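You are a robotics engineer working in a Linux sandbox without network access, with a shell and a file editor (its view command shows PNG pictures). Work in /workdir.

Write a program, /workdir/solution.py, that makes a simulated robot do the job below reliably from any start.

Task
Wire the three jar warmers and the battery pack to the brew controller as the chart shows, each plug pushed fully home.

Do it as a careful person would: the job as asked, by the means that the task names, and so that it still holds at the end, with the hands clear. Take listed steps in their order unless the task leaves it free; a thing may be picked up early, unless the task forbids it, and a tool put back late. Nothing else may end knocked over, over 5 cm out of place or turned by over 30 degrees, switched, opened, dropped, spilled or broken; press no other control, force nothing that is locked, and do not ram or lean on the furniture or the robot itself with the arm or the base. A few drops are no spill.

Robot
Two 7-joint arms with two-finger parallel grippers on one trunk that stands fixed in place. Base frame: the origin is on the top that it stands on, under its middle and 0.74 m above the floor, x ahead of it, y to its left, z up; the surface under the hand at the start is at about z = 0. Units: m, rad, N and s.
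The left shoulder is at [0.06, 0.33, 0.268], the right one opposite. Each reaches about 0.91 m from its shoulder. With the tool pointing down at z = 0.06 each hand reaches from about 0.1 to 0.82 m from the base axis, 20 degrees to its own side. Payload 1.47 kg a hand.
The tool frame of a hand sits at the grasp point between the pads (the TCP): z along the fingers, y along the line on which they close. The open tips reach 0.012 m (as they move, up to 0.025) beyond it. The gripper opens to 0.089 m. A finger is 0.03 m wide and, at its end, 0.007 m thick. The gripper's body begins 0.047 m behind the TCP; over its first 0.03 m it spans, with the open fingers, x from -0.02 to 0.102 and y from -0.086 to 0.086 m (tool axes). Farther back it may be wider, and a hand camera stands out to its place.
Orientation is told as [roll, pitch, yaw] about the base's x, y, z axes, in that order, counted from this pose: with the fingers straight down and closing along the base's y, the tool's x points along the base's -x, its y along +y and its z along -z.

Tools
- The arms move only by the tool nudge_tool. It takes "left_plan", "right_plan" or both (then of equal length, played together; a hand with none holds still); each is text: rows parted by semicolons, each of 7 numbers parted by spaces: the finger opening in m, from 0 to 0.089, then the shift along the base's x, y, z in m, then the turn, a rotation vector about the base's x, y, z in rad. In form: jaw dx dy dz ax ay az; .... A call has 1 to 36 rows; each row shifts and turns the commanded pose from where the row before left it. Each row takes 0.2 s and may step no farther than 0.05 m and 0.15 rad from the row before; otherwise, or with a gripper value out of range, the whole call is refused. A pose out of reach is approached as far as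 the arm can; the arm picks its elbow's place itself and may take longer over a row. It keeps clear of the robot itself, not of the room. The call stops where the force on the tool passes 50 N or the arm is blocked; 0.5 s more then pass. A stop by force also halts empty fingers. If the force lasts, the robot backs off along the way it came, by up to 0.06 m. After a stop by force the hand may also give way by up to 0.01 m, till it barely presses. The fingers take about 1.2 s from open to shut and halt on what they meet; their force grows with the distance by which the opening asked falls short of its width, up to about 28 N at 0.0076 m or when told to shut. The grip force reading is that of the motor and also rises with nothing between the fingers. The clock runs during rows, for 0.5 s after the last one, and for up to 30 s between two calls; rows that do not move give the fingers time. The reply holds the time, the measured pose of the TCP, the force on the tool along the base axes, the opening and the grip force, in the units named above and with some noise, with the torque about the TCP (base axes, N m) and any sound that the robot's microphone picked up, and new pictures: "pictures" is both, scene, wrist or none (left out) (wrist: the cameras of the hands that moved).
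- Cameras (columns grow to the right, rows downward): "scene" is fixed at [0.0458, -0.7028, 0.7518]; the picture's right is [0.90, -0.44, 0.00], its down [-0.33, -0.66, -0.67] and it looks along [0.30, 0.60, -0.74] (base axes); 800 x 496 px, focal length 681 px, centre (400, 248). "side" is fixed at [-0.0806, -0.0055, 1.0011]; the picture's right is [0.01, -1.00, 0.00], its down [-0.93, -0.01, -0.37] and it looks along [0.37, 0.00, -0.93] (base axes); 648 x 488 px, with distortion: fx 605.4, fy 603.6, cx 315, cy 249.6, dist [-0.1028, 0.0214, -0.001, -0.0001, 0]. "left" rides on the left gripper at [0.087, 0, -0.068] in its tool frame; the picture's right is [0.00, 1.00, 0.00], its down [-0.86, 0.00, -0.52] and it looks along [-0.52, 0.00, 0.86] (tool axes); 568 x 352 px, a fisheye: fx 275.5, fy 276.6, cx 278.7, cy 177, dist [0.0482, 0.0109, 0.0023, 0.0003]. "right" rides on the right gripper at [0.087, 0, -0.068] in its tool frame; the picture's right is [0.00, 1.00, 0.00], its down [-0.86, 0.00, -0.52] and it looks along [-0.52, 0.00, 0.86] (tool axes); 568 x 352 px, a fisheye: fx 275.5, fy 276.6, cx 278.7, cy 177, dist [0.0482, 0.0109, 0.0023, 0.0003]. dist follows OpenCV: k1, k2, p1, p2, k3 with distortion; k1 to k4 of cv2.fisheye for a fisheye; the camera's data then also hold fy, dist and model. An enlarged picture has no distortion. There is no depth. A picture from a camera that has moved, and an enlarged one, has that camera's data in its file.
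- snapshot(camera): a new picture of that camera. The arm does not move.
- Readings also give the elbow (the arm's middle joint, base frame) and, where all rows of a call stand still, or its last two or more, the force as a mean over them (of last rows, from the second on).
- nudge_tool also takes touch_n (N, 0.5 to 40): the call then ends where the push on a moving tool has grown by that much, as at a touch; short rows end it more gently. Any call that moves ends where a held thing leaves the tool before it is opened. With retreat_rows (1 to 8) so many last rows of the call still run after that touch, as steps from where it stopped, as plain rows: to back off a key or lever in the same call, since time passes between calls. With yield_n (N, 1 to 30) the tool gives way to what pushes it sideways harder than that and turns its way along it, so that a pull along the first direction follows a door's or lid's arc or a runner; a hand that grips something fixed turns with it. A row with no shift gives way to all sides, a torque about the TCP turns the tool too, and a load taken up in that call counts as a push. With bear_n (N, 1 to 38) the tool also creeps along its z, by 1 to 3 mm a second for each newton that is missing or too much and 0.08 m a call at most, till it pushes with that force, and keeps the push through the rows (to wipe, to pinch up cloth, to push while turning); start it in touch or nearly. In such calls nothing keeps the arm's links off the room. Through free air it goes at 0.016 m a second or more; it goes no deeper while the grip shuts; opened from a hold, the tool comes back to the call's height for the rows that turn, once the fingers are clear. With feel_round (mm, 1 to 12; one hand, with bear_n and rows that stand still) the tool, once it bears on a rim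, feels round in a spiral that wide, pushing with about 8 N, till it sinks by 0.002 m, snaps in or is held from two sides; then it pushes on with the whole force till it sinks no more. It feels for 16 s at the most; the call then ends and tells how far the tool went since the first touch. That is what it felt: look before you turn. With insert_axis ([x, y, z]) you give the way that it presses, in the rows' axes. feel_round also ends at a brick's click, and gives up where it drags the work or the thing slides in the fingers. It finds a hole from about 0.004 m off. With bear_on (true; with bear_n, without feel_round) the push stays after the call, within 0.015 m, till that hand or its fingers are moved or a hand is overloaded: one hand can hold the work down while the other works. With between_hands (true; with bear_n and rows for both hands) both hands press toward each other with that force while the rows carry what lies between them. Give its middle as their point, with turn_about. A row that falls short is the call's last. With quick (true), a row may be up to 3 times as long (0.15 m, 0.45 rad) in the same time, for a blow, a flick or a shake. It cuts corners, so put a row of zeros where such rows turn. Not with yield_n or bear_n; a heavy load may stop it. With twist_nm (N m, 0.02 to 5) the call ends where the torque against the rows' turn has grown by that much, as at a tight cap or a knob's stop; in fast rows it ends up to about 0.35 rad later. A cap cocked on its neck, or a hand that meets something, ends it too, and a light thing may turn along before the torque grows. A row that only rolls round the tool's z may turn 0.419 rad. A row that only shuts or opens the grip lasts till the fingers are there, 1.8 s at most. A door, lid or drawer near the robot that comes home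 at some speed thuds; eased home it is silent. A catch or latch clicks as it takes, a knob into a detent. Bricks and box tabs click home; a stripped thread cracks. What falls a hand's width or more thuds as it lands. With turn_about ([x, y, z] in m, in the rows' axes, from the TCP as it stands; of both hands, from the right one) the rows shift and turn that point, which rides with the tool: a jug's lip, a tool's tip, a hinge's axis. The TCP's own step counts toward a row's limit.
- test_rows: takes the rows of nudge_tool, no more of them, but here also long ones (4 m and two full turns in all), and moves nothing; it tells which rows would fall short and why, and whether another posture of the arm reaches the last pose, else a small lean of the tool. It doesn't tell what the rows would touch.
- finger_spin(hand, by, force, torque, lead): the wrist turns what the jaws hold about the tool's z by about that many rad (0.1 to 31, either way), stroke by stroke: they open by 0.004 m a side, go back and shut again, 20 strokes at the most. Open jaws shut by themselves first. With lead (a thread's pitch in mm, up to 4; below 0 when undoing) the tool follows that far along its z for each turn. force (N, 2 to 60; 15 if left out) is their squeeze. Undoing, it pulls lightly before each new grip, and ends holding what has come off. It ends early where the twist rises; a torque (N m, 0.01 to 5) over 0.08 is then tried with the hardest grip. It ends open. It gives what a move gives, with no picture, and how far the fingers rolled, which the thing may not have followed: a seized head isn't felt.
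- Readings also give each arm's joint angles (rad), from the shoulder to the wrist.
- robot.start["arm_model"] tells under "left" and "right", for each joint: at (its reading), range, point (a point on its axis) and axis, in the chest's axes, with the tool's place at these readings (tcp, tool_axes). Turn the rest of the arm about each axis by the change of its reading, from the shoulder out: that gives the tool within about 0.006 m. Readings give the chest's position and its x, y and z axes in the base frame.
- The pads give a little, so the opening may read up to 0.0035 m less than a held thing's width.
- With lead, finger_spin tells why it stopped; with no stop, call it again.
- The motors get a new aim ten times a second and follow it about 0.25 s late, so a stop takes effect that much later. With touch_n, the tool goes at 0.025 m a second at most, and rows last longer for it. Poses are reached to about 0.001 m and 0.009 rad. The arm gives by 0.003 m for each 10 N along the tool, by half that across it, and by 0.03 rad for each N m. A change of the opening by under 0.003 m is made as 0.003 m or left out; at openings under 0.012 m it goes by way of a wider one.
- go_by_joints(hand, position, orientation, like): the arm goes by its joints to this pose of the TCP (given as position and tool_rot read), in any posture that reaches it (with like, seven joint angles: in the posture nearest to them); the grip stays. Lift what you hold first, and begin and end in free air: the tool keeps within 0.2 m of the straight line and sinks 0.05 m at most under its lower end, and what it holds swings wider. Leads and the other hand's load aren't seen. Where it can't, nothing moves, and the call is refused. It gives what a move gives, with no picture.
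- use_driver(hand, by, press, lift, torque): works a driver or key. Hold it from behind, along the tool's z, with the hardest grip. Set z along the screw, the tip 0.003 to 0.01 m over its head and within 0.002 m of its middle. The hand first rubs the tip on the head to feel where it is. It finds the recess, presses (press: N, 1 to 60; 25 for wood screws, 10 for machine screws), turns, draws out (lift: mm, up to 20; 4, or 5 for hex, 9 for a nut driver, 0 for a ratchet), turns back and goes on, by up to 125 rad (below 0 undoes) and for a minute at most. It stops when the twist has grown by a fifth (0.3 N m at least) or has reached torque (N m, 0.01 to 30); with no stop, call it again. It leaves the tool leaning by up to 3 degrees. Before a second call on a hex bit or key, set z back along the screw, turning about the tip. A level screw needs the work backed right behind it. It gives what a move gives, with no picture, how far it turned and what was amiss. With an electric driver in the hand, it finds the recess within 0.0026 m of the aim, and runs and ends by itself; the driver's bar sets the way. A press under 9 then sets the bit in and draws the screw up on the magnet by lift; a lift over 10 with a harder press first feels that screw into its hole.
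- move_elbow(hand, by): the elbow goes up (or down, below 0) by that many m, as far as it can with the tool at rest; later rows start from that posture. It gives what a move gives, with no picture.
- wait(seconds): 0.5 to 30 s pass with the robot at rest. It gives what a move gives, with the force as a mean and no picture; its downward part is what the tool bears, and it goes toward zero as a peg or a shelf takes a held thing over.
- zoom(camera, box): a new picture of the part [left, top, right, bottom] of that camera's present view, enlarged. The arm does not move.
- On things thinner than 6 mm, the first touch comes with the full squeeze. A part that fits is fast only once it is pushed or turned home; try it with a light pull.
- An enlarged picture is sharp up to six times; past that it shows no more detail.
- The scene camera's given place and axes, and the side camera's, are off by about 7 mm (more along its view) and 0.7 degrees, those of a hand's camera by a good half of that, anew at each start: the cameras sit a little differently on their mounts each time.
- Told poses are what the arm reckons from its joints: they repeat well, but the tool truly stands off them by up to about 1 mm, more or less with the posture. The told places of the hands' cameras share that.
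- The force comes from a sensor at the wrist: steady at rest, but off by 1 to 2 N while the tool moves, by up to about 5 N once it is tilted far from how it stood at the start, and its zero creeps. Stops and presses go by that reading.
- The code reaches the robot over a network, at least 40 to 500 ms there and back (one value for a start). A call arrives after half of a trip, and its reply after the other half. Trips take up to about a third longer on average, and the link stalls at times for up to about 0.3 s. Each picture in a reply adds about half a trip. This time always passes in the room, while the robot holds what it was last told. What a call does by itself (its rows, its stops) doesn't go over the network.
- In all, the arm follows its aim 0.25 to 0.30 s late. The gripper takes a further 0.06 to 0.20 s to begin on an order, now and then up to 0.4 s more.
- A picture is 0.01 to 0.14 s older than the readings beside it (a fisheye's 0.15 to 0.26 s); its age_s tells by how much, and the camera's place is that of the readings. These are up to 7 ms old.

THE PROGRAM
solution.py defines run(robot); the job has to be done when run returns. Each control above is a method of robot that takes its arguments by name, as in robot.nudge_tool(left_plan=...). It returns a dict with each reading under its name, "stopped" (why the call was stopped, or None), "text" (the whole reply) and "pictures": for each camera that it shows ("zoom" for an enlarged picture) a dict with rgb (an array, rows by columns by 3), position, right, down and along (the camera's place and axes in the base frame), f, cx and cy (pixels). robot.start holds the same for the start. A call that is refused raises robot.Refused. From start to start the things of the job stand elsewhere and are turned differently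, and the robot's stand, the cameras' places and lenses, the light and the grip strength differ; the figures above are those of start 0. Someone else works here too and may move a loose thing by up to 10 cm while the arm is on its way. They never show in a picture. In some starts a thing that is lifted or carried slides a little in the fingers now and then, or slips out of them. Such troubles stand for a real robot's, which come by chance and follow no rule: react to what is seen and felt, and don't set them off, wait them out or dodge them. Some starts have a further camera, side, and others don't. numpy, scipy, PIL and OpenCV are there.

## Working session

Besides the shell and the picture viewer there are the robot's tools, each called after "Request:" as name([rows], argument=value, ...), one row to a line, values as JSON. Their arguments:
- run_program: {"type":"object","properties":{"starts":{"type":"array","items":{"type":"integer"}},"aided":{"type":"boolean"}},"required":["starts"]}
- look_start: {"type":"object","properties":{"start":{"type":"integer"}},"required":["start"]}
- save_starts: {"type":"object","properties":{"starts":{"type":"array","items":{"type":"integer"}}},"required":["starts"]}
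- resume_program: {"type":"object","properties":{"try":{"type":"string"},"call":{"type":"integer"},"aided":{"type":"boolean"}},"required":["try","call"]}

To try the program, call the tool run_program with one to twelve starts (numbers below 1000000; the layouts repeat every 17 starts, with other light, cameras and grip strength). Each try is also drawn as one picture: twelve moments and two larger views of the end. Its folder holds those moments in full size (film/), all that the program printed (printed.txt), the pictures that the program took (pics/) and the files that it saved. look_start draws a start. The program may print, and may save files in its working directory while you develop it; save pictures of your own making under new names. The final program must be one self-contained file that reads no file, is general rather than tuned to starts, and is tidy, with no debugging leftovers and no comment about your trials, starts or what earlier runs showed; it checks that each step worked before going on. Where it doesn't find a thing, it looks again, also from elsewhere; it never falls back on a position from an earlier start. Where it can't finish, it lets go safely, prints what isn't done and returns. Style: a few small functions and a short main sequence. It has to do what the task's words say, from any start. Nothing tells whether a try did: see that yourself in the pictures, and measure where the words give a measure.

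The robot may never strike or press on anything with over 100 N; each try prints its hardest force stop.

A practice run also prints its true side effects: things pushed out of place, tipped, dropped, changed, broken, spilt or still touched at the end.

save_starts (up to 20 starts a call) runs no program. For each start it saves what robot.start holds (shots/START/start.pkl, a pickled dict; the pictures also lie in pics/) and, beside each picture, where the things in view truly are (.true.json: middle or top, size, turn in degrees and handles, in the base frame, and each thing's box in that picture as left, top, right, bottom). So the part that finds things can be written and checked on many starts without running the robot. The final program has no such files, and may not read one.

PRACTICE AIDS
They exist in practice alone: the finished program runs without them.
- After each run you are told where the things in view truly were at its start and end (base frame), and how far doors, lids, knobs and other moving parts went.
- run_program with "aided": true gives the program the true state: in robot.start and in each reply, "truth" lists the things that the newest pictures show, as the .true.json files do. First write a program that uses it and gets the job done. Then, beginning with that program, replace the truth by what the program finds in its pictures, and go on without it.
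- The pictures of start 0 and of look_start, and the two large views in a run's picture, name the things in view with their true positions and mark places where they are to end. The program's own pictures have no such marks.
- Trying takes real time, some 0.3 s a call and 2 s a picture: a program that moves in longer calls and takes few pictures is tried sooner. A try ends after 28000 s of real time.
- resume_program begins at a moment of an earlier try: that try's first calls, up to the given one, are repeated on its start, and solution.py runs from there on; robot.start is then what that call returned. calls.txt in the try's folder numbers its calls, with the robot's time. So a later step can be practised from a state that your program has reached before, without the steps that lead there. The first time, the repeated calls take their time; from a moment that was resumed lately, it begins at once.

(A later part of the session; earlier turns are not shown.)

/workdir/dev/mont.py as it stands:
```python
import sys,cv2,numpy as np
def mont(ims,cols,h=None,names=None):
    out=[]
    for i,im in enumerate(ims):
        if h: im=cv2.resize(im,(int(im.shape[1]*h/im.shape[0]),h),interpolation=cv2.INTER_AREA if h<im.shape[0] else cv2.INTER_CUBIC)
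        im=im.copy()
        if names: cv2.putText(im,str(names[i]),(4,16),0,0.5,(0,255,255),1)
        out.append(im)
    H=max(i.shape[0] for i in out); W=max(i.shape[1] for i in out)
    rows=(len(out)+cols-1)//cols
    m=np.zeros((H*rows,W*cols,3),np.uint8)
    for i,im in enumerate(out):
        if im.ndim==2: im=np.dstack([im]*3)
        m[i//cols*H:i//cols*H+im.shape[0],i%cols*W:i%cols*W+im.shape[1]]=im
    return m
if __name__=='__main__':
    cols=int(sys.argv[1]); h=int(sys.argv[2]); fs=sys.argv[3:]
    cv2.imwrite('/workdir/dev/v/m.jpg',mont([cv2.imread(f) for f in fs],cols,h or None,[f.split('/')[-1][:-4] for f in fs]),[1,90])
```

```bash
cd /workdir && cat src/j_plug.py src/z_main.py
```

```text
# ---------------------------------------------------------------- plugging in

GIVE = 0.0002                         # how far the hand is moved to shed a newton of load


def tip(hand):
    """Where the tip of a held plug is."""
    return hand.held.carried(hand.position, attitude(hand.angles)).along(PIN[hand.held.colour])


def tip_at(hand, point, angles):
    """The pose that puts the tip of a held plug at a point."""
    return point - attitude(angles) @ hand.held.along(PIN[hand.held.colour]), angles


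def over_socket(step, height):
    position, angles = upright(step.hand.held, step.socket, step.yaw)
    return position + UP * height, angles


def routes(room, step):
    """Ways for the tip of a plug over the device to its socket, as offsets from it, as far as the hand has room.

    The first slides up under the cords that hang there; the others drag a cord that lies there off to one side."""
    position, angles = over_socket(step, PIN[step.hand.held.colour])
    posts = [post for post in room.posts if np.linalg.norm(post[:2] - step.socket[:2]) > 0.001]

    def free(offset):
        shifts = np.outer(np.linspace(0, 1, 9), room.devices[0].spot(*offset) - room.devices[0].origin)
        gaps = np.array([clearance((position + shift, angles), posts) for shift in shifts])
        return shifts[np.cumprod(gaps >= min(gaps[0], 0.001)).sum() - 1]

    front = max(np.array([(0, -27), (13, -20), (-13, -20)]), key=lambda offset: np.linalg.norm(free(offset)))
    start, over = free(front), UP * 0.016
    sweeps = [[start, start + over, free(-0.3 * end) + over, free(-0.3 * end), free(end)]
              for end in np.array([(0, -42), (-38, -12), (38, -12)]) if np.linalg.norm(free(end)) > 0.015]
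    return [[start, free(-0.3 * front)], *sweeps]


def carry(step, shift):
    """Bring a plug down beside its socket; if the other hand holds the other end, it keeps the cord above."""
    hand, holder, swing = step.hand, step.hand.other, min(abs(step.yaw), 0.5)
    position, angles = over_socket(step, PIN[hand.held.colour] + 0.012)
    if holder.held:
        above = step.socket + [0.05, (0.04 + 0.02 * swing) * holder.side, -0.05 - 0.015 * swing]
        for height in (0.155, 0):
            move([(hand, position + shift + UP * height, angles, None), (holder, *holding(holder, above + UP * height), None)],
                 seconds=3)
    else:
        hand.go(position + shift + UP * 0.085, angles, seconds=4)
        hand.go(position + shift, angles, seconds=2)


def touch_down(hand, point, angles):
    """Lower the tip of a held plug slowly toward a point, until it meets something."""
    return hand.go(*tip_at(hand, point, angles), seconds=(tip(hand) - point)[2] / 0.006, touch_n=7)


def find_hole(hand, hole, route, angles, reach):
    """Follow a route just above the device to a socket and feel for that; returns whether the plug snapped in."""
    for offset in (*route, 0):
        hand.go(*tip_at(hand, hole + offset + UP * 0.0027, angles), seconds=0.8, touch_n=15)
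    reply = touch_down(hand, hole - UP * (PIN[hand.held.colour] + 0.002), angles)
    print('  touched', tip(hand) - HOME[0])
    if tip(hand)[2] > hole[2] - 0.0025:
        reply = hand.go(seconds=1, bear_n=12, feel_round=reach, insert_axis=[0, 0, -1])
        print('  felt', tip(hand) - HOME[0], hand.angles, bool(reply["stopped"]))
        if "snap" not in reply["text"]:
            reply = hand.go(*tip_at(hand, tip(hand), angles), seconds=1, touch_n=25)
    return "snap" in reply["text"]


def push(hand, zero, snapped, limit):
    """Push a plug down in short steps, giving way to side loads and to its slant, and ease off again.

    Returns whether it has snapped in, and how far it went."""
    start = tip(hand)[2]
    for _ in range(18):
        force, torque = hand.load - zero
        slant = (torque - np.cross(tip(hand) - hand.position, force)) @ attitude(hand.angles)[:, 1]
        print('  pushed', tip(hand) - HOME[0], force, slant, hand.angles[1], snapped)
        swing = np.clip(0.2 * (slant - np.clip(slant, -0.07, 0.07)), -0.025, 0.025)
        swing *= not snapped and abs(hand.angles[1] + swing + LEAN) < 0.17
        missing = (22 if snapped else limit) - force[2]
        if missing < 0 and abs(swing) < 0.008:
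            break
        shift = force * [GIVE, GIVE, 0] - UP * min(0.0008 * (missing > 0) + missing * GIVE, 0.0025)
        snapped |= "snap" in hand.go(*tip_at(hand, tip(hand) + shift, hand.angles + [0, swing, 0]), seconds=0.4)["text"]
    travel = start - tip(hand)[2]
    for _ in range(2):
        hand.go(hand.position + ((hand.load - zero)[0] - 3 * UP) * GIVE, touch_n=40)
    print('  eased', tip(hand) - HOME[0], (hand.load - zero)[0], travel * 1000)
    return snapped, travel


HOME = [0]


def stays_home(step):
    """Whether a plug stays down when it is let go. With a cord caught under it, it springs up and can be pushed anew."""
    hand, held, height = step.hand, step.hand.held, over_socket(step, 0.001)[0][2]
    for _ in range(3):
        hand.release(0.006)
        hand.go(np.append(hand.position[:2], height))
        hand.grip(held)
        if push(hand, hand.load, True, 22)[1] < 0.0008:
            return True
    return False


def press_home(room, step):
    """Bring a held plug to its socket, feel it in and push it home; after a miss it comes in another way."""
    hand, pin, ways = step.hand, PIN[step.hand.held.colour], routes(room, step)
    hole, beside, angles = step.socket.copy(), step.socket + ways[0][0], over_socket(step, 0)[1]
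    HOME[0] = step.socket
    carry(step, ways[0][0])
    for attempt in range(6):
        hand.go(*tip_at(hand, np.append(beside[:2], tip(hand)[2]), angles), seconds=1)
        note_grip(hand, 'hover', beside)
        zero = hand.load
        touch_down(hand, beside - UP * 0.009, angles)
        hole[2] = tip(hand)[2]
        print('  level', tip(hand) - HOME[0])
        if hole[2] < beside[2] - 0.005:                       # the plug sits too deep in the fingers
            break
        snapped = find_hole(hand, hole, ways[attempt % len(ways)], angles, min(6 + 2 * attempt, 12))
        depth = hole[2] - tip(hand)[2]
        if depth > pin - 0.0005 and not snapped:              # the pin has gone over the back edge
            hole -= heading(room.devices[0].facing) * 0.008
        elif depth > 0.0015:
            home = push(hand, zero, snapped, 30 if attempt < 2 else 37)[0] and stays_home(step)
            note_grip(hand, 'pressed' if home else 'jammed', step.socket)
            if home:
                return hand.held, hand.position, hand.angles
            hole, angles[1] = tip(hand), hand.angles[1]
        hand.go(hand.position + UP * (pin + 0.015), seconds=2, touch_n=40)
    move([(each, each.position + UP * 0.12, None, None) for each in room.hands if each.held], touch_n=10)
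    hand.held = None
    raise Trouble("a plug would not go home")


def unplug(hand, held, position, angles):
    """Take a plug out again, in the grip in which it went in."""
    hand.go(position + UP * 0.22, angles, BODY[held.colour][held.quarters()] + 0.01)
    hand.go(position + UP * 0.05, angles, seconds=2)
    hand.go(position, angles, seconds=2, touch_n=10)
    hand.grip(held)
    hand.go(position + UP * 0.04, angles, seconds=3, touch_n=40)


# ---------------------------------------------------------------- one lead

def ready(hand):
    """Whether a hand holds its plug in the grip for plugging in."""
    return hand.held.axes[2, 2] > np.cos(LEAN) - 0.01


def get_ready(steps):
    """Give each hand a plug in the grip for plugging in, with the first one below.

    Changing places twists the cord, so the plug that comes down is let go and caught anew; only a hand that
    has to be turned right round keeps it, since it cannot pass under the other one."""
    first = steps[0]
    while True:
        lower, upper = sorted(steps, key=lambda step: step.hand.position[2] if step.hand.held else 0)
        if not lower.hand.held:
            hoist(upper.hand)
            catch(lower.hand, lower.quarters)
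        elif not ready(lower.hand):
            let_go(lower.hand)
        elif ready(upper.hand) and lower is first and abs(lower.hand.angles[2] - first.yaw) < 2:
            return
        elif ready(upper.hand) and upper is first and abs(first.yaw) > 2:
            change_places(lower.hand, first.yaw)
        else:
            change_places(lower.hand, 0)
            let_go(upper.hand)


def get_clear(room):
    """Take the empty hands to their waiting places, and a held plug up from the devices."""
    for hand in sorted(room.hands, key=lambda hand: (bool(hand.held), -hand.position[2])):
        if not hand.held and np.linalg.norm(hand.position - waiting(hand)[0]) > 0.01:
            let_go(hand)
            withdraw(room, hand)
        elif hand.held and hand.position[2] < 0.11:
            hand.go(hand.position + UP * 0.05, seconds=2)


def empty_hands(room):
    """Lay down what the hands hold and take them to their waiting places."""
    lower, upper = sorted(room.hands, key=lambda hand: hand.position[2])
    if upper.held:
        lower.held = None
    get_clear(room)
    for hand in room.hands:
        try:
            if hand.held:
                hoist(hand)
                lay_down(room, hand)
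        finally:
            hand.held = None


def connect(room, steps, seated):
    """Plug in what is not yet seated of the lead in hand. A lost second plug is regained by taking the first one out."""
    if len(seated) == 1 and not steps[1].hand.held:
        unplug(steps[0].hand, *seated[0])
        seated.clear()
    if not seated:
        get_ready(steps)
    for step in steps[len(seated):]:
        seated.append(press_home(room, step))
        room.posts.append(plug_post(step.socket))
        let_go(step.hand)
        if "pop" in withdraw(room, step.hand):
            seated.pop()
            raise Trouble("a plug was pulled out again")


def see_through(room, steps):
    """Connect the lead that a hand holds, going back a stage after each setback."""
    seated = []
    for setbacks in range(10):
        if not seated and (setbacks > 4 or not any(hand.held for hand in room.hands)):
            raise Trouble("the lead has to be taken up anew")
        try:
            if setbacks:
                get_clear(room)
            return connect(room, steps, seated)
        except Trouble as trouble:
            print('TROUBLE', trouble, room.hands[0].robot.n); room.hands[0].robot.snapshot(camera='scene')
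    steps[1].hand.held = None
    raise Stuck("a lead could not be plugged in at both ends")


def lay_wire(room, options):
    """Take up a lead and lay the wire of its colour that suits the hand that took it."""
    empty_hands(room)
    colour = min(options, key=lambda option: option[0] + 3 * room.misses[option[1].colour])[1].colour
    room.misses[colour] += 1
    picker = pick(room, colour)
    room.misses[colour] = 0
    _, wire, steps = min((option for option in options if option[1].colour == colour),
                         key=lambda option: option[0] + 2 * (option[2][0].hand is not picker))
    print('WIRE',wire.name,[(s.hand.name,round(np.degrees(s.yaw)),s.quarters) for s in steps],'picker',picker.name,'call',picker.robot.n)
    see_through(room, steps)
    return wire


class Room:
    """The hands, the devices, the posts that the hands keep clear of, and what has been tried in picking leads up."""

    def __init__(self, hands, devices):
        self.hands, self.devices = hands, devices
        self.posts = fixed_posts(devices[2:])
        self.middle = devices[0].origin[1] - 0.02
        self.tried, self.misses = [], dict.fromkeys(BODY, 0)


# ---------------------------------------------------------------- the job

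def persist(tries, action, *arguments):
    """The result of an action, which is tried anew after each setback."""
    for _ in range(tries):
        try:
            return action(*arguments)
        except Trouble as trouble:
            print('TROUBLE2', trouble, arguments[0].hands[0].robot.n); arguments[0].hands[0].robot.snapshot(camera='scene')
    raise Stuck("one setback followed another")


def list_wires(hands, views, devices):
    """The seven wires, each with its two sockets."""
    controller, battery, *warmers = devices
    row = controller.sockets["red", 1] - controller.sockets["white", 0]
    facing = np.arctan2(-row[0], row[1])
    wires = [Wire(f"{colour} lead {n}", colour, (warmer.sockets[colour, 0], controller.sockets[colour, n]), facing)
             for colour, warmer, n in study_chart(hands, views, controller, warmers)]
    return wires + [Wire("power lead", "white", (controller.sockets["white", 0], battery.sockets["white", 0]), facing)]


def look_round(hands):
    """Find the devices and read the chart, from other places if need be."""
    for middle in (-0.07, -0.03, -0.11):
        try:
            move([(hand, np.append(hand.position[:2], 0.37), None, None) for hand in hands])
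            for hand in hands:
                hand.rest()
            views = survey(hands, middle)
            devices = find_devices(views)
            wires = list_wires(hands, views, devices)
            hands[0].rest()
            return Room(hands, devices), wires
        except Trouble as trouble:
            print(trouble)
    raise Stuck("the devices or the chart could not be made out")


def wire_up(room, wires):
    """Lay the wires in the order that leaves the hands most room; returns those that are done."""
    ranking, done = planner(room.hands, wires, list(room.posts)), frozenset()
    try:
        while len(done) < len(wires):
            done |= {persist(10, lay_wire, room, ranking(done))}
    except Stuck as reason:
        print(reason)
    return done


def standing(room, wires):
    """With the hands empty and clear: those of the wires whose plugs are both seen to stand in their sockets."""
    empty_hands(room)
    views = look_from(room.hands, room.middle, SURVEY[1:2] + SURVEY[4:5])
    for hand in room.hands:
        hand.rest()

    def seen(socket, colour):
        points = socket + np.outer(np.linspace(0.006, 0.022, 10), UP)[None]
        shares = [np.mean(coloured(view.sample(points), "pale" if colour == "white" else colour) > 0) for view in views]
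        print('SEEN', colour, socket, shares)
        return sorted(shares)[-2] > 0.5

    return [wire for wire in wires if all([seen(socket, wire.colour) for socket in wire.sockets])]


def run(robot):
    left, right = Hand(robot, "left"), Hand(robot, "right")
    left.other, right.other = right, left
    missing = ["all leads"]
    try:
        room, wires = look_round([left, right])
        keep('survey',dict(mounts=[h.mount for h in room.hands],gains=[h.gain for h in room.hands],devices=[(d.origin,d.facing,d.sockets) for d in room.devices]))
        done = wire_up(room, wires)
        missing = [wire.name for wire in wires if wire not in done] or ["the last check"]
        done = persist(3, standing, room, done)
        missing = [wire.name for wire in wires if wire not in done]
    except Stuck as reason:
        print(reason)
    print("Not done: " + ", ".join(missing) if missing else "All seven leads are plugged in.")
```

```bash
cd /workdir && cat src/e_plugs.py src/f_survey.py src/c_devices.py
```

```text
# ---------------------------------------------------------------- plugs

BODY = dict(red=(0.013, 0.013, 0.028), blue=(0.013, 0.013, 0.028), white=(0.018, 0.011, 0.027))
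BLADE = (0.012, 0.0045, 0.009)
ROUNDING = 0.0025
ON_TABLE = np.array([0.01, 0.0003, 0.01, 0.01, 0.3, 0.01])
PIN = dict(red=0.009, blue=0.014, white=0.009)
EDGES = np.array([np.roll([a, b, t], k + 1) for k in range(3) for a in (-1, 1) for b in (-1, 1)
                  for t in np.linspace(-0.99, 0.99, 9 if k == 2 else 4)])


@dataclass
class Plug:
    """A plug: the middle of its body's front, and its axes (across, through, toward the tip) as columns."""
    colour: str
    front: np.ndarray
    axes: np.ndarray

    def along(self, distance):
        return self.front + self.axes[:, 2] * distance

    def moved(self, change):
        """Shifted and turned about its middle, in its own axes."""
        axes = self.axes @ turn(change[3:])
        return Plug(self.colour, self.along(-0.014) + self.axes @ change[:3] + axes[:, 2] * 0.014, axes)

    def quarters(self):
        """For a plug in a tool's frame: 0 if the fingers are on its sides, 1 if on its faces."""
        return int(abs(self.axes[1, 1]) > 0.7)

    def carried(self, position, axes):
        """From a tool's frame into the base frame."""
        return Plug(self.colour, position + axes @ self.front, axes @ self.axes)

    def outline(self, view, with_blade):
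        """Pixels of points that lie a little inside the plug's outline, how far inside, and which of them count."""
        found = []
        for size, middle, inset in ((BODY[self.colour], -0.5, ROUNDING), (BLADE, 0.5, 0.001))[:1 + with_blade]:
            local = EDGES * (np.array(size) / 2 - inset) + UP * size[2] * middle
            sight = (view.origin - self.front) @ self.axes - local
            rim = ((sight * EDGES > 0) & (abs(EDGES) == 1)).sum(1) == 1
            aside = abs((local * unit(np.cross(sight, UP))).sum(1))
            if size is BLADE:
                rim &= EDGES[:, 2] > 0.7
            else:
                rim &= (EDGES[:, 2] > -1) | (aside > 0.0035)
                rim &= (EDGES[:, 2] < 1) | (aside > (0.006 if self.colour == "white" else 0.0025))
            found.append((view.pixels(self.front + local @ self.axes.T), np.where(rim, inset, np.nan)))
        return [np.concatenate(part) for part in zip(*found)]


def disc(size):
    return cv2.getStructuringElement(cv2.MORPH_ELLIPSE, (size, size))


def edge_distance(view, shape):
    """For each pixel, how far it lies outside the parts where shape is above 0, as an angle."""
    mask = np.uint8(cv2.resize(shape, None, fx=2, fy=2) > 0)
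    outside, inside = (cv2.distanceTransform(m, cv2.DIST_L2, 5) for m in (1 - mask, mask))
    return cv2.resize(outside - inside + mask - 0.5, shape.shape[::-1], interpolation=cv2.INTER_AREA) / 2 / view.focal[0]


def fit_plug(views, shapes, guess, doubt, scales, rolls=(0,)):
    """The plug pose whose outline fits the shapes in the views, and the share of the outline that does.

    doubt tells how far the guess may be off along and about each of its axes; the fit is refined through scales."""
    fields = [edge_distance(view, shape) * np.linalg.norm(guess.front - view.origin) for view, shape in zip(views, shapes)]

    def misses(change):
        found = []
        for view, field in zip(views, fields):
            at, inset = guess.moved(change).outline(view, guess.colour == "white" and len(views) > 1)
            found.append(map_coordinates(field, at.T[::-1], float, order=1, mode="nearest") + inset)
        return np.concatenate(found)

    def residuals(change, scale):
        miss = np.nan_to_num(misses(change)) / scale
        return np.append(np.sign(miss) * np.sqrt(np.log1p(miss ** 2)), change / doubt)

    fits = []
    for roll in rolls:
        change = np.array([0, 0, 0, 0, 0, roll], float)
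        for scale in scales:
            result = least_squares(residuals, change, x_scale=[0.001] * 3 + [0.06] * 3, args=(scale,), max_nfev=25)
            change = result.x
        fits.append((result.cost, tuple(change)))
    change = np.array(min(fits)[1])
    miss = misses(change)
    return guess.moved(change), np.mean(abs(miss[np.isfinite(miss)]) < scales[-1] + 0.0004)


def lying_plugs(view, colour, devices):
    """The plugs of a colour that lie on the table, each with whether its lead lies uncovered."""
    patch = Patch(np.array([0.33, view.origin[1], 0.007]), 0, 0.72, 0.7, 0.001)
    rgb, seen = view.sample(patch.points), unhidden(view, patch.points)
    for device in devices:
        lifted = patch.points + (view.origin - patch.points) * (device.origin[2] - 0.007) / (view.origin[2] - 0.007)
        seen &= device.outside(lifted, device.face.boxes[0]) > 2
    mask, wood = np.uint8((coloured(rgb, colour) > 0) & seen), coloured(rgb, "wood") > 0
    leads = cv2.connectedComponents(mask)[1]
    count, blobs = cv2.connectedComponents(cv2.morphologyEx(mask, cv2.MORPH_OPEN, disc(9)))
    found = []
    for k in range(1, count):
        blob = np.uint8(blobs == k)
        middle, size, angle = cv2.minAreaRect(cv2.findNonZero(blob))
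        around = cv2.dilate(blob, disc(19)) > cv2.dilate(blob, disc(5))
        if not (9 < min(size) < 28 and 21 < max(size) < 55 and wood[around].mean() > 0.45):
            continue
        middle, way = patch.place(middle), heading(-np.radians(angle) - np.pi / 2 * (size[0] > size[1]))
        lead = leads[blob > 0][0]
        offsets = patch.points[leads == lead] - middle
        cable = offsets[(np.linalg.norm(offsets, axis=1) < 0.05) & (abs(offsets @ np.cross(UP, way)) < 0.012)] @ way
        cable = cable[abs(cable) > 0.022]
        way *= -np.sign(cable.sum() or 1)
        front = middle * [1, 1, 0] + way * 0.013 + UP * BODY[colour][1] / 2
        guess = Plug(colour, front, np.column_stack([np.cross(UP, way), UP, way]))
        plug, fit = fit_plug([view], [coloured(view.rgb, colour)], guess, ON_TABLE, (0.003, 0.0018))
        if fit > 0.85 and len(cable) > 10:
            found.append((plug, lead))
    return [(plug, sum(other == lead for _, other in found) == 2) for plug, lead in found]


# ---------------------------------------------------------------- survey

# Camera place, point looked at and yaw for the left hand; the right hand's are their mirror images.
SURVEY = (((0.44, 0.15, 0.40), (0.28, 0.15, 0), np.pi), ((0.31, 0.17, 0.36), (0.31, 0.0, 0), np.pi / 2),
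          ((0.33, 0.12, 0.45), (0.33, 0.16, 0), np.pi / 2), ((0.27, 0.15, 0.27), (0.27, 0.08, 0), np.pi / 2),
          ((0.13, 0.14, 0.37), (0.32, 0.14, 0), 0), ((0.15, 0.14, 0.22), (0.31, 0.14, 0), 0))


def look_from(hands, middle, places):
    """Both hands' views from places on either side of a line y = middle."""
    views = []
    for eye, target, yaw in places:
        move([(hand, *camera_over(*np.array([eye, target]) * [1, hand.side, 1] + [0, middle, 0], yaw * hand.side), OPEN)
              for hand in hands])
        views += [hand.look() for hand in hands]
    return views


def survey(hands, middle):
    """Look at the table from all sides and calibrate the hand cameras."""
    views = [View(view.picture) for view in look_from(hands, middle, SURVEY)]
    owners = np.arange(len(views)) % 2
    for k, (hand, mount) in enumerate(zip(hands, fit_mounts(views, owners))):
        hand.mount, hand.gain = mount, balance(views[k::2])
    return [View(view.picture, hands[k].mount, hands[k].gain) for view, k in zip(views, owners)]


def study_chart(hands, views, controller, warmers):
    """Read the chart behind the warmers, from other places if need be."""
    hand, middle = hands[0], np.mean([warmer.origin for warmer in warmers], 0)
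    hands[1].rest()
    for back, aside in ((0.09, 0), (0.12, -0.07), (0.12, 0.07), (0.16, 0), (0.05, 0)):
        hand.go(*camera_over(middle + [-back, aside, 0.3], middle + [0.24, aside, 0.15], 0))
        try:
            return read_chart(hand.look(), views, controller, warmers)
        except Trouble as trouble:
            print(trouble)
    raise Trouble("the chart could not be read")


# ---------------------------------------------------------------- devices

PAINT = dict(wood=(150, 120, 86), case=(55, 62, 58), red=(190, 75, 65), blue=(85, 115, 190),
             white=(190, 190, 180), text=(125, 130, 125))
RINGS = dict(red=(7.3, 7.3), blue=(5.3, 5.3), white=(14.0, 6.5))


@dataclass
class Face:
    """A device's top in mm, x to the right and y to the back: boxes (paint, x, y, width, depth), sockets."""
    height: float
    boxes: tuple
    sockets: dict


CONTROLLER = Face(0.032, (("case", 21, 21.6, 246, 58), ("red", -51, 0, 94, 12), ("blue", 51, 0, 94, 12),
                          ("white", 123, 0, 37.5, 12)),
                  {("red", 1): (-83, 35.2), ("red", 2): (-51, 35.2), ("red", 3): (-19, 35.2),
                   ("blue", 1): (19, 35.2), ("blue", 2): (51, 35.2), ("blue", 3): (83, 35.2),
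                   ("white", 0): (123, 35.2)})
WARMER = Face(0.028, (("case", 0, 7.5, 88, 54), ("red", -22, 0, 38, 9.5), ("blue", 22, 0, 38, 9.5),
                      ("text", 0, -12.7, 56, 11.5)), {("red", 0): (-22, 16.7), ("blue", 0): (22, 16.7)})
BATTERY = Face(0.034, (("case", 30, 16.5, 106, 52), ("white", 0, 0, 41, 13), ("text", 50, 27, 58, 6)),
               {("white", 0): (0, 23.8)})


@dataclass
class Device:
    face: Face
    origin: np.ndarray
    facing: float
    sockets: dict = None

    def spot(self, right, back):
        return self.origin + (heading(self.facing - np.pi / 2) * right + heading(self.facing) * back) / 1000

    def outside(self, points, box):
        """How far points lie outside one of the face's boxes, in mm."""
        offset = (points - self.spot(*box[1:3])) * 1000
        return np.maximum(abs(offset @ heading(self.facing - np.pi / 2)) - box[3] / 2,
                          abs(offset @ heading(self.facing)) - box[4] / 2)


def composite(views, points):
    """One map from many views: at each point a colour of middling brightness, so that glare drops out."""
    maps = np.array([view.sample(points) for view in views], np.float32)
    bright = np.where([unhidden(view, points) for view in views], maps.sum(-1), np.inf)
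    rank = (np.isfinite(bright).sum(0) * 0.4).astype(int)
    choice = np.take_along_axis(np.argsort(bright, 0), rank[None], 0)
    return np.take_along_axis(maps, choice[..., None], 0)[0]


def tints(rgb):
    """Colour apart from brightness, which counts for little."""
    red, green, blue = np.moveaxis(rgb.astype(np.float32) + 10, -1, 0)
    total = red + green + blue
    return np.dstack([(red - blue) / total, (red - green) / total, 0.07 * np.log(total)])


def likeness(image, face, facing, step):
    """For each pixel of a map, how well the face fits with the middle of its case there."""
    device, case = Device(face, np.zeros(3), facing), face.boxes[0]
    points = Patch(device.spot(*case[1:3]), 0, case[4] / 1000 + 0.02, case[3] / 1000 + 0.016, step).points
    model = np.full(points.shape, PAINT["wood"], np.float32)
    for box in face.boxes:
        model[device.outside(points, box) < 0] = PAINT[box[0]]
    rows, columns = np.array(model.shape[:2]) // 2
    padded = cv2.copyMakeBorder(image, rows, rows, columns, columns, cv2.BORDER_REPLICATE)
    return cv2.matchTemplate(tints(padded), tints(model), cv2.TM_CCOEFF_NORMED)[:image.shape[0], :image.shape[1]]


def locate_socket(views, guess, facing, colour):
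    """The middle of a socket: its light ring is sought in each view and the lines of sight meet."""
    half = np.array(RINGS[colour]) / 2
    model = Patch(np.zeros(3), 0, (half[1] + 2.5) / 500, (half[0] + 2.5) / 500, 0.00025)
    across, back = abs(model.points[..., 1]) * 1000, abs(model.points[..., 0]) * 1000
    off = np.maximum(across - half[0], back - half[1]) if colour == "white" else np.hypot(across, back) - half[0]
    ring = (np.exp(-(off / 0.7) ** 2) - 0.25 * (off < 0)).astype(np.float32)
    patch = Patch(guess, facing, model.shape[0] * model.step + 0.017, model.shape[1] * model.step + 0.017, model.step)
    sights = []
    for view in views:
        score, at = peak(cv2.matchTemplate(grey(view.sample(patch.points)), ring, cv2.TM_CCOEFF_NORMED))
        if score > 0.55 and unhidden(view, guess):
            sights.append((view.origin, unit(patch.place(at + (np.array(ring.shape[::-1]) - 1) / 2) - view.origin)))
    while len(sights) >= 3:
        point, miss = meet(*map(np.array, zip(*sights)))
        miss = np.linalg.norm(miss, axis=1)
        if miss.max() < 0.003 and abs(point[2] - guess[2]) < 0.006:
            return point
        del sights[miss.argmax()]
    raise Trouble(f"a {colour} socket was not seen clearly")


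def find_devices(views):
    """The controller, the battery pack and the three warmers, with their sockets."""
    patch = Patch(np.array([0.33, -0.05, 0.031]), 0, 0.42, 0.86, 0.0015)
    image, free = composite(views, patch.points), np.ones(patch.shape, bool)
    facings, devices = np.radians(np.arange(-12, 13, 1.5)), []
    for face, count in ((CONTROLLER, 1), (BATTERY, 1), (WARMER, 3)):
        scores = np.array([likeness(image, face, facing, patch.step) for facing in facings])
        for _ in range(count):
            k, row, column = np.unravel_index((scores * free).argmax(), scores.shape)
            device = Device(face, np.append(patch.points[row, column, :2], face.height), facings[k])
            device.origin = device.spot(*-np.array(face.boxes[0][1:3]))
            free &= device.outside(patch.points, face.boxes[0]) > 35
            device.sockets = {key: locate_socket(views, device.spot(*at), device.facing, key[0])
                              for key, at in face.sockets.items()}
            device.origin += np.mean([device.sockets[key] - device.spot(*at) for key, at in face.sockets.items()], 0)
            devices.append(device)
    return devices
```

```bash
cd /workdir && cat dev/dry.py dev/state.py dev/dbg.py dev/mk.sh dev/mk2.sh; ls dev runs
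```

```text
from two import *
import two as T2
from fake import layout,LAY
import builtins
VERB=len(sys.argv)>1 and 'v' in sys.argv[1]
def dub(a,da,b,db):
    # cord length needed between two plug rears with exit directions
    best=9
    for k in (0.02,0.035,0.05):
        t=np.linspace(0,1,30)[:,None]; P=[a,a+da*k*1.5,b+db*k*1.5,b]
        c=(1-t)**3*P[0]+3*t*(1-t)**2*P[1]+3*t*t*(1-t)*P[2]+t**3*P[3]
        if k==0.035: best=np.linalg.norm(np.diff(c,axis=0),axis=1).sum()
    return best
def twist(A,B):
    a,b,da,db=A.along(-.037),B.along(-.037),-A.axes[:,2],-B.axes[:,2]; t=np.linspace(0,1,80)[:,None]
    for k in np.arange(0.04,0.3,0.005):
        P=[a,a+da*k,b+db*k,b]; c=(1-t)**3*P[0]+3*t*(1-t)**2*P[1]+3*t*t*(1-t)*P[2]+t**3*P[3]
        if np.linalg.norm(np.diff(c,axis=0),axis=1).sum()>0.296: break
    T=np.vstack([da,unit(np.diff(c,axis=0)),-db]); x=A.axes[:,0].copy()
    for u,v in zip(T,T[1:]): x=x-(x@v)/(1+u@v)*(u+v)
    return np.arctan2(x@B.axes[:,1],x@B.axes[:,0])
class Bot:
    def __init__(s):
        s.q={};s.p={};s.R={};s.w={1:.089,-1:.089};s.hands=[];s.posts=None;s.anchor=None;s.t=0;s.worst={}
        for d in(1,-1): s.place(d,np.array([.33,.3*d,.36]),attitude(UP*d*np.pi/2),np.array([0.1,-0.7,0,2.3,0,1.55,-1.45]))
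        pc=pic('/workdir/shots/0/pics/000_left'); s.start=s.rep()|dict(pictures=dict(left=pc,right=pc))
    def place(s,d,p,R,q):
        s.p[d],s.R[d]=p,R; s.q[d],ok=KIN[d].ik(p,R,q); return ok
    def rep(s):
        r=dict(stopped=None,text='snap')
        for d,n in((1,'left'),(-1,'right')):
            r|={n+'_position':s.p[d],n+'_tool_rot':Rotation.from_matrix(s.R[d]@TOOL_DOWN).as_euler('xyz'),n+'_gripper_width':s.w[d],n+'_contact_force':[0,0,0],n+'_wrist_torque':[0,0,0]}
        return r
    def go_by_joints(s,hand,position,orientation,like):
        s.place(1 if hand=='left' else -1,np.array(position),attitude(orientation),np.array(like,float)); return s.rep()
    def wait(s,seconds): s.t+=seconds; return s.rep()
    def snapshot(s,camera): pass
    def test_rows(s,**k): return dict(text='')
    def nudge_tool(s,**k):
        import inspect
        fr=[f for f in inspect.stack() if f.function not in('nudge_tool','move','go','grip')][0]; name=f'{fr.function}:{fr.lineno}'
        rows={d:np.array([[float(x) for x in r.split()] for r in k[n+'_plan'].split(';')]) for d,n in((1,'left'),(-1,'right')) if n+'_plan' in k}
        N=len(next(iter(rows.values()))); s.t+=N*.2+.8; gap=(9,);bad=set();cord=0;room=9;sing=9
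        for i in range(N):
            for d,r in rows.items():
                s.w[d]=max(r[i,0],0.013)
                if np.linalg.norm(r[i,1:4])>.05 or np.linalg.norm(r[i,4:])>.15: bad.add('row')
                if not s.place(d,s.p[d]+r[i,1:4],turn(r[i,4:])@s.R[d],s.q[d]): bad.add(d)
                pp,_,P,A=KIN[d].fk(s.q[d]); sing=min(sing,np.linalg.svd(np.r_[np.cross(A,pp-P).T,0.3*A.T],compute_uv=False)[-1])
                if d in bad: bad|={'j%d'%(j+1) for j in range(7) if min(abs(s.q[d][j]-KIN[d].lim[j]))<0.01}
            if i%2 and i<N-1: continue
            a,b=spheres(1,s.q[1],s.w[1]),spheres(-1,s.q[-1],s.w[-1])
            D=np.linalg.norm(a[:,None,:3]-b[None,:,:3],axis=2)-a[:,None,3]-b[None,:,3]; x,y=np.unravel_index(D.argmin(),D.shape)
            gap=min(gap,(round(float(D.min()),3),NM[int(a[x,4])],NM[int(b[y,4])]))
            ends=[h.held.carried(s.p[h.side],s.R[h.side]) for h in s.hands if h.held]+([s.anchor] if s.anchor else [])
            if len(ends)==2:
                tw=twist(*ends)
                if getattr(s,'tw0',None) is None: s.tw=0
                else: s.tw+=(tw-s.tw0+np.pi/2)%np.pi-np.pi/2
                s.tw0=tw
            else: s.tw0=None
            if len(ends)==2: cord=max(cord,dub(ends[0].along(-.037),-ends[0].axes[:,2],ends[1].along(-.037),-ends[1].axes[:,2]))
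            for d in rows: room=min(room,clearance((s.p[d],Rotation.from_matrix(s.R[d]@TOOL_DOWN).as_euler('xyz')),s.posts))
        flag=name.startswith('ph') and 'w' in sys.argv[1] or gap[0]<0.03 or bad or cord>0.295 or room<0.006 or sing<0.04
        if (flag or VERB) and not getattr(s,'mute',0): builtins.print('    ',name,'gap',gap,'cord %.3f room %.3f sv %.3f'%(cord,room,sing),bad or '','T',round(np.degrees(getattr(s,'tw',0))))
        return s.rep()
def print(*a): pass
def note_grip(*a): pass
def note_catch(*a): pass
import off
G=off.__dict__
Hand.look=lambda *a,**k:None
def _grip(h,held): h.go(jaw=0); h.held=held
Hand.grip=_grip
G.update(print=print,note_grip=note_grip,note_catch=note_catch,changed=lambda *a:None)
def hp(views,shapes,colour,near):
    holder=[h for h in bot.hands if h.held][0]; yaw=holder.angles[2]+np.pi/2*holder.held.quarters()
    return Plug(colour,HANG+[0.01,0,0.005],turn(UP*yaw)@TOOL_DOWN@turn(UP*np.pi/2)),1
G['hanging_plug']=hp
def fpick(room,colour):
    h=room.hands[1 if colour=='white' else PK]; plug=Plug(colour,np.array([.36,.22*h.side+room.middle,.007]),np.column_stack([[h.side,0,0],UP,[0,-h.side,0]]))
    (p,a),held=pick_pose(h,plug,TILTS[NW%3]); h.go(p*[1,1,0]+UP*0.5,a,0); h.held=held; return h
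TILTS=(0.45,0.05,-0.35)
G['pick']=fpick
Hand.fits=lambda *a:True
def ph(room,step):
    hand=step.hand; ways=routes(room,step); 'r' in sys.argv[1] and builtins.print("      ways",[[tuple(np.round(w[:2]*1000).astype(int).tolist()) for w in r[-2:]] for r in ways]); carry(step,ways[0][0])
    hand.go(*upright(hand.held,step.socket,step.yaw)); pl=hand.held.carried(hand.position,attitude(hand.angles))
    bot.anchor=None if bot.anchor else pl
    return hand.held,hand.position,hand.angles
G['press_home']=ph
_so=G['slip_out']
def so(hand,pose):
    'r' in sys.argv[1] and builtins.print('      via',np.round((pose[0]-hand.position)*1000)); return _so(hand,pose)
G['slip_out']=so
G['print']=lambda *a: builtins.print(' ',*a[1:],round(bot.t)) if a[0] in('WIRE','TROUBLE') else None
import os
if 'WOFF' in os.environ: G['WOFF']=eval(os.environ['WOFF'])
Bot.n=0; Bot.Refused=ValueError
for X0,Y0 in [LAY[int(c)] for c in sys.argv[1] if c.isdigit()]:
    bot=Bot(); hands=[Hand(bot,'left'),Hand(bot,'right')]; bot.hands=hands; hands[0].other,hands[1].other=hands[::-1]
    ds,wires=layout(X0,Y0); room=Room(hands,ds); bot.posts=list(room.posts); rank=planner(hands,wires,list(room.posts)); done=frozenset()
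    builtins.print('LAYOUT',X0,Y0); PK=0; NW=0
    while rank(done):
        for h in hands: h.rest()
        if 'w' in sys.argv[1]:
            while rank(done)[0][1].colour!='white': w=rank(done)[0][1]; done|={w}; room.posts+=[plug_post(s) for s in w.sockets]
            builtins.print('  after',len(done)); opts=rank(done)
            if 'PLAN' in os.environ:
                w=opts[0][1]; opts=[(0,w,[Step(w.sockets[e],hands[h],np.radians(y),abs(y)//90%2) for e,h,y in eval(os.environ['PLAN'])])]
            lay_wire(room,opts); break
        done|={lay_wire(room,rank(done))}; PK=1-PK; NW+=1
        if 'o' in sys.argv[1] and NW==3: break


# ======== dev state helpers
def restore(robot, folder):
    S=_pk.load(open(f'/workdir/runs/{folder}/survey.pkl','rb'))
    if 'left' not in robot.start.get('pictures',{}) or 'right' not in robot.start['pictures']:
        robot.start=dict(robot.wait(seconds=0.5)); robot.start['pictures']={n:robot.snapshot(camera=n)['pictures'][n] for n in ('left','right')}
    hands=[Hand(robot,'left'),Hand(robot,'right')]
    hands[0].other,hands[1].other=hands[::-1]
    for h,m,g in zip(hands,S['mounts'],S['gains']): h.mount,h.gain=m,g
    ds=[Device(f,*d) for f,d in zip((CONTROLLER,BATTERY,WARMER,WARMER,WARMER),S['devices'])]
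    return hands,ds,S
def keep(name,obj): _pk.dump(obj,open(name+'.pkl','wb'))
def truth(robot,colour):
    return [(t['centre'],t.get('yaw'),t.get('tilt')) for t in getattr(robot,'truth',[]) if t['name']==colour+' plug' and t['centre'][2]>0.012]
_N=[0]
def _near(robot,colour,point):
    T=truth(robot,colour)
    if not T: return None
    c=min(T,key=lambda t:np.linalg.norm(np.array(t[0])-point))
    return np.round((np.array(c[0])-point)*1000,1).tolist(),c[1:]
def note_catch(catcher,plug,fit):
    print('CATCH',catcher.name,plug.colour,'call',catcher.robot.n,'fit %.2f'%fit,'front',plug.front,'way',plug.axes[:,2],'truth',_near(catcher.robot,plug.colour,plug.along(-0.014)))
def note_grip(hand,label,socket=None):
    plug=hand.held.carried(hand.position,attitude(hand.angles))
    hand.look(plug.along(-0.005),0.22)
    print('GRIP',label,hand.name,hand.held.colour,'call',hand.robot.n,'width',hand.width,'truth',_near(hand.robot,plug.colour,plug.along(-0.014)),'' if socket is None else ('front-socket',np.round((plug.front-socket)*1000,1).tolist()))
def dev_wires(ds):
    controller,battery,*warmers=ds
    warmers=sorted(warmers,key=lambda w:-w.origin[1])
    wires=[Wire(f'{"LMR"[k]}-{c}{n}',c,(w.sockets[c,0],controller.sockets[c,n]),controller.facing) for k,(w,n) in enumerate(zip(warmers,(2,1,3))) for c in('red','blue')]
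    return wires+[Wire('power','white',(controller.sockets['white',0],battery.sockets['white',0]),controller.facing)]


# ======== development wrapper (not part of the final program)
import pickle as _pk, time as _time
_out=open('log.txt','w',buffering=1)
def print(*a,**k): _out.write(' '.join(str(x) for x in a)+'\n')
class _Log:
    def __init__(s, robot):
        s._r=robot; s.start=robot.start; s.Refused=robot.Refused; s.n=0; s.t=0; s.last=robot.start; s.truth=[]
    def __getattr__(s, name):
        fn=getattr(s._r,name)
        def call(**kw):
            s.n+=1; t0=_time.time()
            rep=fn(**kw)
            if 't' in rep: s.t=rep['t']; s.last=rep
            if name in('zoom','snapshot'): print(f'  [{s.n}] {name} {kw.get("camera")}'); 
            elif 'left_position' in rep:
                o={k:v for k,v in kw.items() if not k.endswith('_plan')}
                txt=''
                for h in('left','right'):
                    if h+'_plan' in kw or kw.get('hand')==h:
                        txt+=f" {h[0].upper()} p{rep[h+'_position']} r{rep[h+'_tool_rot']} f{rep[h+'_contact_force']} m{rep[h+'_wrist_torque']} w{rep[h+'_gripper_width']}/{rep[h+'_finger_force']} q{[round(v,2) for v in rep[h+'_joint angles']]}"
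                extra=[l for l in rep['text'].split('\n') if not l.startswith(('stops so','t:','left_','right_','chest','left joints','right joints'))]
                print(f'  [{s.n}] t={s.t} {name}{txt} {o or ""} {extra or ""}')
            else: print(f'  [{s.n}] {name}: {rep["text"][:400]}')
            if 'truth' in rep: s.truth=rep['truth']
            return rep
        return call
_run=run
def run(robot):
    np.set_printoptions(precision=4,suppress=True,linewidth=200)
    try: return _run(_Log(robot))
    except Exception as e:
        import traceback; print(traceback.format_exc()); err=repr(e)
    raise RuntimeError(err)
#!/bin/bash
# usage: dev/mk.sh main.py [nodebug]
cd /workdir
cat src/[a-y]*.py $1 > solution.py; [ -z "$2" ] && cat dev/state.py >> solution.py
[ -z "$2" ] && cat dev/dbg.py >> solution.py
python -m py_compile solution.py && wc -l solution.py
#!/bin/bash
# main = z_main + experiment file (first line dropped)
cd /workdir; (cat src/z_main.py; tail -n +2 $1) > /tmp/m.py; dev/mk.sh /tmp/m.py
dev:
dbg.py
dry.py
e1.py
e10.py
e11.py
e12.py
e13.py
e14.py
e15.py
e16.py
e17.py
e2.py
e3.py
e4.py
e5.py
e6.py
e7.py
e8.py
e9.py
fake.py
k1.py
kin.py
lg.py
lib0.py
mk.sh
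mk2.sh
mont.py
mounts7.pkl
off.py
picof.py
pics.py
pl.py
pl2.py
state.py
sum.py
t1.py
t10.py
t11.py
t12.py
t13.py
t14.py
t15.py
t16.py
t17.py
t18.py
t19.py
t2.py
t20.py
t21.py
t22.py
t3.py
t4.py
t5.py
t6.py
t7.py
t8.py
t9.py
tools.py
top.py
two.py
v
wh.py
wh2.py

runs:
002_start0
003_start0
004_start0
005_start0
006_start0
007_start18
007_start19
007_start20
007_start21
007_start22
007_start23
007_start24
007_start25
007_start26
007_start27
007_start28
007_start29
008_start23
009_start0
009_start23
009_start26
009_start30
009_start31
009_start32
009_start33
010_start0
011_start0
012_start0
013_start0
014_start0
015_start0
016_start0
016_start23
016_start31
016_start32
016_start34
016_start35
017_start0
017_start23
018_start0
018_start23
018_start36
018_start38
019_start18
019_start20
019_start22
019_start23
019_start24
019_start26
019_start27
019_start28
019_start31
019_start33
019_start36
019_start38
020_start20
020_start26
020_start31
021_start26
022_start26
023_start26
024_start0
024_start18
024_start20
024_start22
024_start23
024_start24
024_start26
024_start28
024_start31
024_start33
024_start36
024_start38
025_start28
026_start0
026_start18
026_start20
026_start22
026_start23
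026_start24
026_start26
026_start28
026_start31
026_start33
026_start36
026_start38
027_start20
027_start28
028_start20
028_start28
029_start0
030_start0
030_start14
030_start18
030_start23
030_start24
030_start28
030_start31
031_start100
031_start101
031_start102
031_start103
031_start104
031_start105
031_start106
031_start107
031_start108
031_start109
031_start110
031_start99
032_start116
032_start117
032_start118
032_start119
032_start120
032_start121
032_start122
032_start123
032_start124
032_start125
032_start126
032_start127
```

```bash
cd /workdir/dev && cat off.py | head -30; python dry.py r04 2>&1 | head -120
```

```text
import sys,glob,json,os,time,pickle
sys.path.insert(0,'/workdir/dev')
from mont import mont
for f in sorted(glob.glob("/workdir/src/[a-y]*.py")): exec(compile(open(f).read(),f,'exec'))
np.set_printoptions(precision=4,suppress=True,linewidth=200)
def pic(f):
    f=f.replace('.png','').replace('.json','')
    d=json.load(open(f+'.json')); d={k:(np.array(v) if isinstance(v,list) else v) for k,v in d.items()}
    d['rgb']=cv2.imread(f+'.png')[:,:,::-1].copy(); return d
def zooms(run): return [pic(f) for f in sorted(glob.glob(f'/workdir/runs/{run}*/pics/*_zoom.png'))]
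def show(ims,cols,h=None,names=None,rgb=True):
    ims=[(np.clip(i,0,255).astype(np.uint8) if i.dtype!=bool else i.astype(np.uint8)*255) for i in ims]
    ims=[(np.dstack([i]*3) if i.ndim==2 else i[:,:,::-1]).copy() for i in ims]
    cv2.imwrite('/workdir/dev/v/m.jpg',mont(ims,cols,h,names),[1,90])
def draw(view,plug,im=None,col=(255,255,0),k=1):
    im=np.clip(view.rgb,0,255).astype(np.uint8) if im is None else im
    at,rim=plug.outline(view)
    for p in at[rim]: cv2.circle(im,tuple(np.round((p+0.5)*k-0.5).astype(int).tolist()),1,col,-1)
    a,b=[tuple(np.round((view.pixels(plug.along(d))+0.5)*k-0.5).astype(int).tolist()) for d in (0,PIN[plug.colour])]
    cv2.line(im,a,b,(0,255,0),1); return im
def crop(view,plug,size=0.07,out=280):
    c=view.pixels(plug.along(-0.012)); h=size/2*view.focal[0]/np.linalg.norm(plug.front-view.origin); k=out/2/h
    im=cv2.warpAffine(np.clip(view.rgb,0,255).astype(np.uint8),np.array([[k,0,out/2-k*c[0]],[0,k,out/2-k*c[1]]]),(out,out),flags=cv2.INTER_CUBIC)
    at,rim=plug.outline(view)
    T=lambda p: tuple(np.round((p-c)*k+out/2).astype(int).tolist())
    for p in at[rim]: cv2.circle(im,T(p),1,(255,255,0),-1)
    cv2.line(im,T(view.pixels(plug.front)),T(view.pixels(plug.along(PIN[plug.colour]))),(0,255,0),1)
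    return im

def run7(s):
LAYOUT 0.184 -0.029
  M-blue1 [('left', 0, 0), ('right', 10, 0)] picker left call 0 3
      ways [[(-27, 0), (8, 0)], [(11, 0), (-42, 0)], [(4, -11), (-12, 38)], [(4, 11), (-12, -38)]]
      via [-60.   0. 149.]
      ways [[(-27, 0), (8, 0)], [(13, 0), (-42, 0)], [(4, -11), (-6, 19)], [(4, 11), (-12, -38)]]
      via [-20.   0. 125.]
  L-blue2 [('right', 0, 0), ('left', 0, 0)] picker right call 0 146
      ways [[(-27, 0), (8, 0)], [(11, 0), (-42, 0)], [(4, -11), (-12, 38)], [(4, 11), (-12, -38)]]
      via [-60.   0. 149.]
      ways [[(-27, 0), (8, 0)], [(13, 0), (-37, 0)], [(0, 1), (-12, -38)]]
      via [-20.   0. 125.]
  L-red2 [('left', 0, 0), ('right', -20, 0)] picker left call 0 289
     change_places:110 gap (0.152, 'finger', 'wrist') cord 0.296 room 0.110 sv 0.110  T 0
      ways [[(-27, 0), (8, 0)], [(11, 0), (-42, 0)], [(4, -11), (-12, 38)]]
      via [-60.  50. 149.]
      ways [[(-27, 0), (8, 0)], [(13, 0), (-32, 0)], [(4, -11), (-12, 38)], [(4, 11), (-6, -19)]]
      via [-20.   0. 125.]
  M-red1 [('right', 0, 0), ('left', -5, 0)] picker right call 0 430
      ways [[(-27, 0), (8, 0)], [(11, 0), (-42, 0)], [(4, -11), (-12, 38)]]
      via [-60.   0. 149.]
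      ways [[(-27, 0), (8, 0)], [(13, 0), (-26, 0)], [(0, -1), (-12, 38)]]
     carry:52 gap (0.267, 'wrist', 'upper') cord 0.213 room 0.002 sv 0.101  T 150
     carry:53 gap (0.282, 'hand', 'upper') cord 0.213 room 0.002 sv 0.072  T 150
      via [-20.   0. 125.]
  R-red3 [('left', 0, 0), ('right', 15, 0)] picker left call 0 573
      ways [[(-27, 0), (8, 0)], [(11, 0), (-42, 0)], [(4, -11), (-12, 38)], [(4, 11), (-12, -38)]]
      via [-60.  50. 149.]
      ways [[(0, 0), (8, 0)]]
     carry:53 gap (0.256, 'upper', 'hand') cord 0.227 room 0.001 sv 0.069  T 37
     ph:88 gap (0.275, 'upper', 'wrist') cord 0.200 room 0.001 sv 0.073  T 37
     release:131 gap (0.275, 'upper', 'wrist') cord 0.000 room 0.001 sv 0.073  T 37
     let_go:118 gap (0.267, 'upper', 'hand') cord 0.000 room 0.001 sv 0.068  T 37
     withdraw:67 gap (0.261, 'upper', 'hand') cord 0.000 room 0.002 sv 0.068  T 37
      via [-20.   0. 125.]
  R-blue3 [('right', -10, 0), ('left', 0, 0)] picker right call 0 717
     change_places:110 gap (0.152, 'wrist', 'finger') cord 0.296 room 0.110 sv 0.110  T 0
      ways [[(-27, 0), (6, 0)], [(5, 0), (-42, 0)], [(0, 1), (-12, -38)]]
      via [-60. -50. 225.]
      ways [[(-20, 13), (6, -4)], [(11, 0), (-21, 0)]]
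      via [-60.  50. 129.]
  power [('left', 0, 0), ('right', -180, 0)] picker right call 0 860
     sight_plug:61 gap (0.264, 'wrist', 'finger') cord 0.000 room 0.209 sv 0.018  T -204
     sight_plug:66 gap (0.058, 'wrist', 'fore') cord 0.000 room 0.321 sv 0.018  T -204
     sight_plug:61 gap (0.073, 'finger', 'wrist') cord 0.000 room 0.298 sv 0.009  T -618
     sight_plug:66 gap (0.043, 'fore', 'wrist') cord 0.000 room 0.302 sv 0.009  T -618
     sight_plug:61 gap (0.073, 'wrist', 'finger') cord 0.000 room 0.298 sv 0.021  T 626
     sight_plug:66 gap (0.047, 'wrist', 'fore') cord 0.000 room 0.302 sv 0.021  T 626
      ways [[(-27, 0), (8, 0)], [(13, 0), (-42, 0)]]
     carry:49 gap (0.072, 'wrist', 'upper') cord 0.241 room 0.006 sv 0.067  T -39
     ph:88 gap (0.068, 'wrist', 'upper') cord 0.253 room 0.005 sv 0.115  T -62
     release:131 gap (0.068, 'wrist', 'upper') cord 0.253 room 0.006 sv 0.118  T -62
     let_go:118 gap (0.067, 'wrist', 'upper') cord 0.253 room 0.006 sv 0.106  T -62
      via [ 30. 100. 145.]
      ways [[(-27, 0), (8, 0)], [(13, 0), (-42, 0)], [(4, -11), (-12, 38)], [(4, 11), (-12, -38)]]
      via [ 30.   0. 123.]
LAYOUT 0.184 -0.129
  power [('left', 270, 1), ('right', -180, 0)] picker right call 0 2
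      ways [[(-27, 0), (8, 0)], [(13, 0), (-42, 0)], [(4, -11), (-12, 38)], [(4, 11), (-12, -38)]]
      via [-60.  50. 145.]
      ways [[(-27, 0), (8, 0)], [(13, 0), (-42, 0)], [(4, -11), (-12, 38)], [(4, 11), (-12, -38)]]
      via [ 30.   0. 124.]
  M-red1 [('right', -10, 0), ('left', 10, 0)] picker right call 0 173
      ways [[(-27, 0), (8, 0)], [(13, 0), (-42, 0)], [(4, -11), (-12, 38)], [(4, 11), (-12, -38)]]
      via [-60. -50. 149.]
      ways [[(-27, 0), (8, 0)], [(13, 0), (-37, 0)], [(4, -11), (-6, 19)], [(4, 11), (-12, -38)]]
      via [-20.   0. 125.]
  R-blue3 [('left', -30, 0), ('right', -45, 0)] picker left call 0 315
     change_places:110 gap (0.152, 'finger', 'wrist') cord 0.296 room 0.110 sv 0.110  T 0
      ways [[(-27, 0), (8, 0)], [(8, 0), (-32, 0)], [(1, -3), (-12, 38)]]
      via [-20. 100. 229.]
      ways [[(-27, 0), (8, 0)], [(13, 0), (-42, 0)], [(4, -11), (-12, 38)]]
      via [-20.   0. 125.]
  M-blue1 [('right', -20, 0), ('left', -5, 0)] picker right call 0 456
      ways [[(-27, 0), (8, 0)], [(9, 0), (-42, 0)], [(3, 10), (-12, -38)]]
      via [-60.   0. 229.]
      ways [[(-27, 0), (8, 0)], [(13, 0), (-42, 0)], [(4, -11), (-12, 38)], [(4, 11), (-8, -24)]]
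     carry:52 gap (0.08, 'wrist', 'upper') cord 0.199 room 0.005 sv 0.111  T 85
      via [-20.   0. 125.]
  L-blue2 [('left', -10, 0), ('right', 5, 0)] picker left call 0 600
      ways [[(-27, 0), (6, 0)], [(5, 0), (-42, 0)]]
      via [ 30. 100. 145.]
      ways [[(-27, 0), (8, 0)], [(13, 0), (-42, 0)], [(4, -11), (-12, 38)], [(4, 11), (-12, -38)]]
      via [-20.   0. 129.]
  L-red2 [('right', 0, 0), ('left', 0, 0)] picker right call 0 743
     change_places:110 gap (0.152, 'wrist', 'finger') cord 0.296 room 0.110 sv 0.110  T 0
      ways [[(-27, 0), (8, 0)], [(11, 0), (-42, 0)], [(4, -11), (-12, 38)]]
      via [-60.   0. 149.]
      ways [[(-27, 0), (8, 0)], [(13, 0), (-37, 0)], [(0, 1), (-12, -38)]]
      via [-20.   0. 125.]
  R-red3 [('left', -10, 0), ('right', -10, 0)] picker left call 0 887
      ways [[(-2, 2), (6, -4)], [(2, -7), (-12, 38)]]
     carry:49 gap (0.075, 'wrist', 'upper') cord 0.293 room 0.006 sv 0.037  T 37
     carry:49 gap (0.028, 'wrist', 'upper') cord 0.232 room 0.002 sv 0.092  T 37
     ph:88 gap (0.03, 'wrist', 'upper') cord 0.251 room 0.003 sv 0.109  T 20
     release:131 gap (0.03, 'wrist', 'upper') cord 0.251 room 0.003 sv 0.109  T 20
     let_go:118 gap (0.028, 'wrist', 'upper') cord 0.251 room 0.003 sv 0.105  T 20
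      via [ 30. 160. 149.]
      ways [[(-27, 0), (6, 0)], [(5, 0), (-42, 0)]]
      via [-20.   0. 125.]
```

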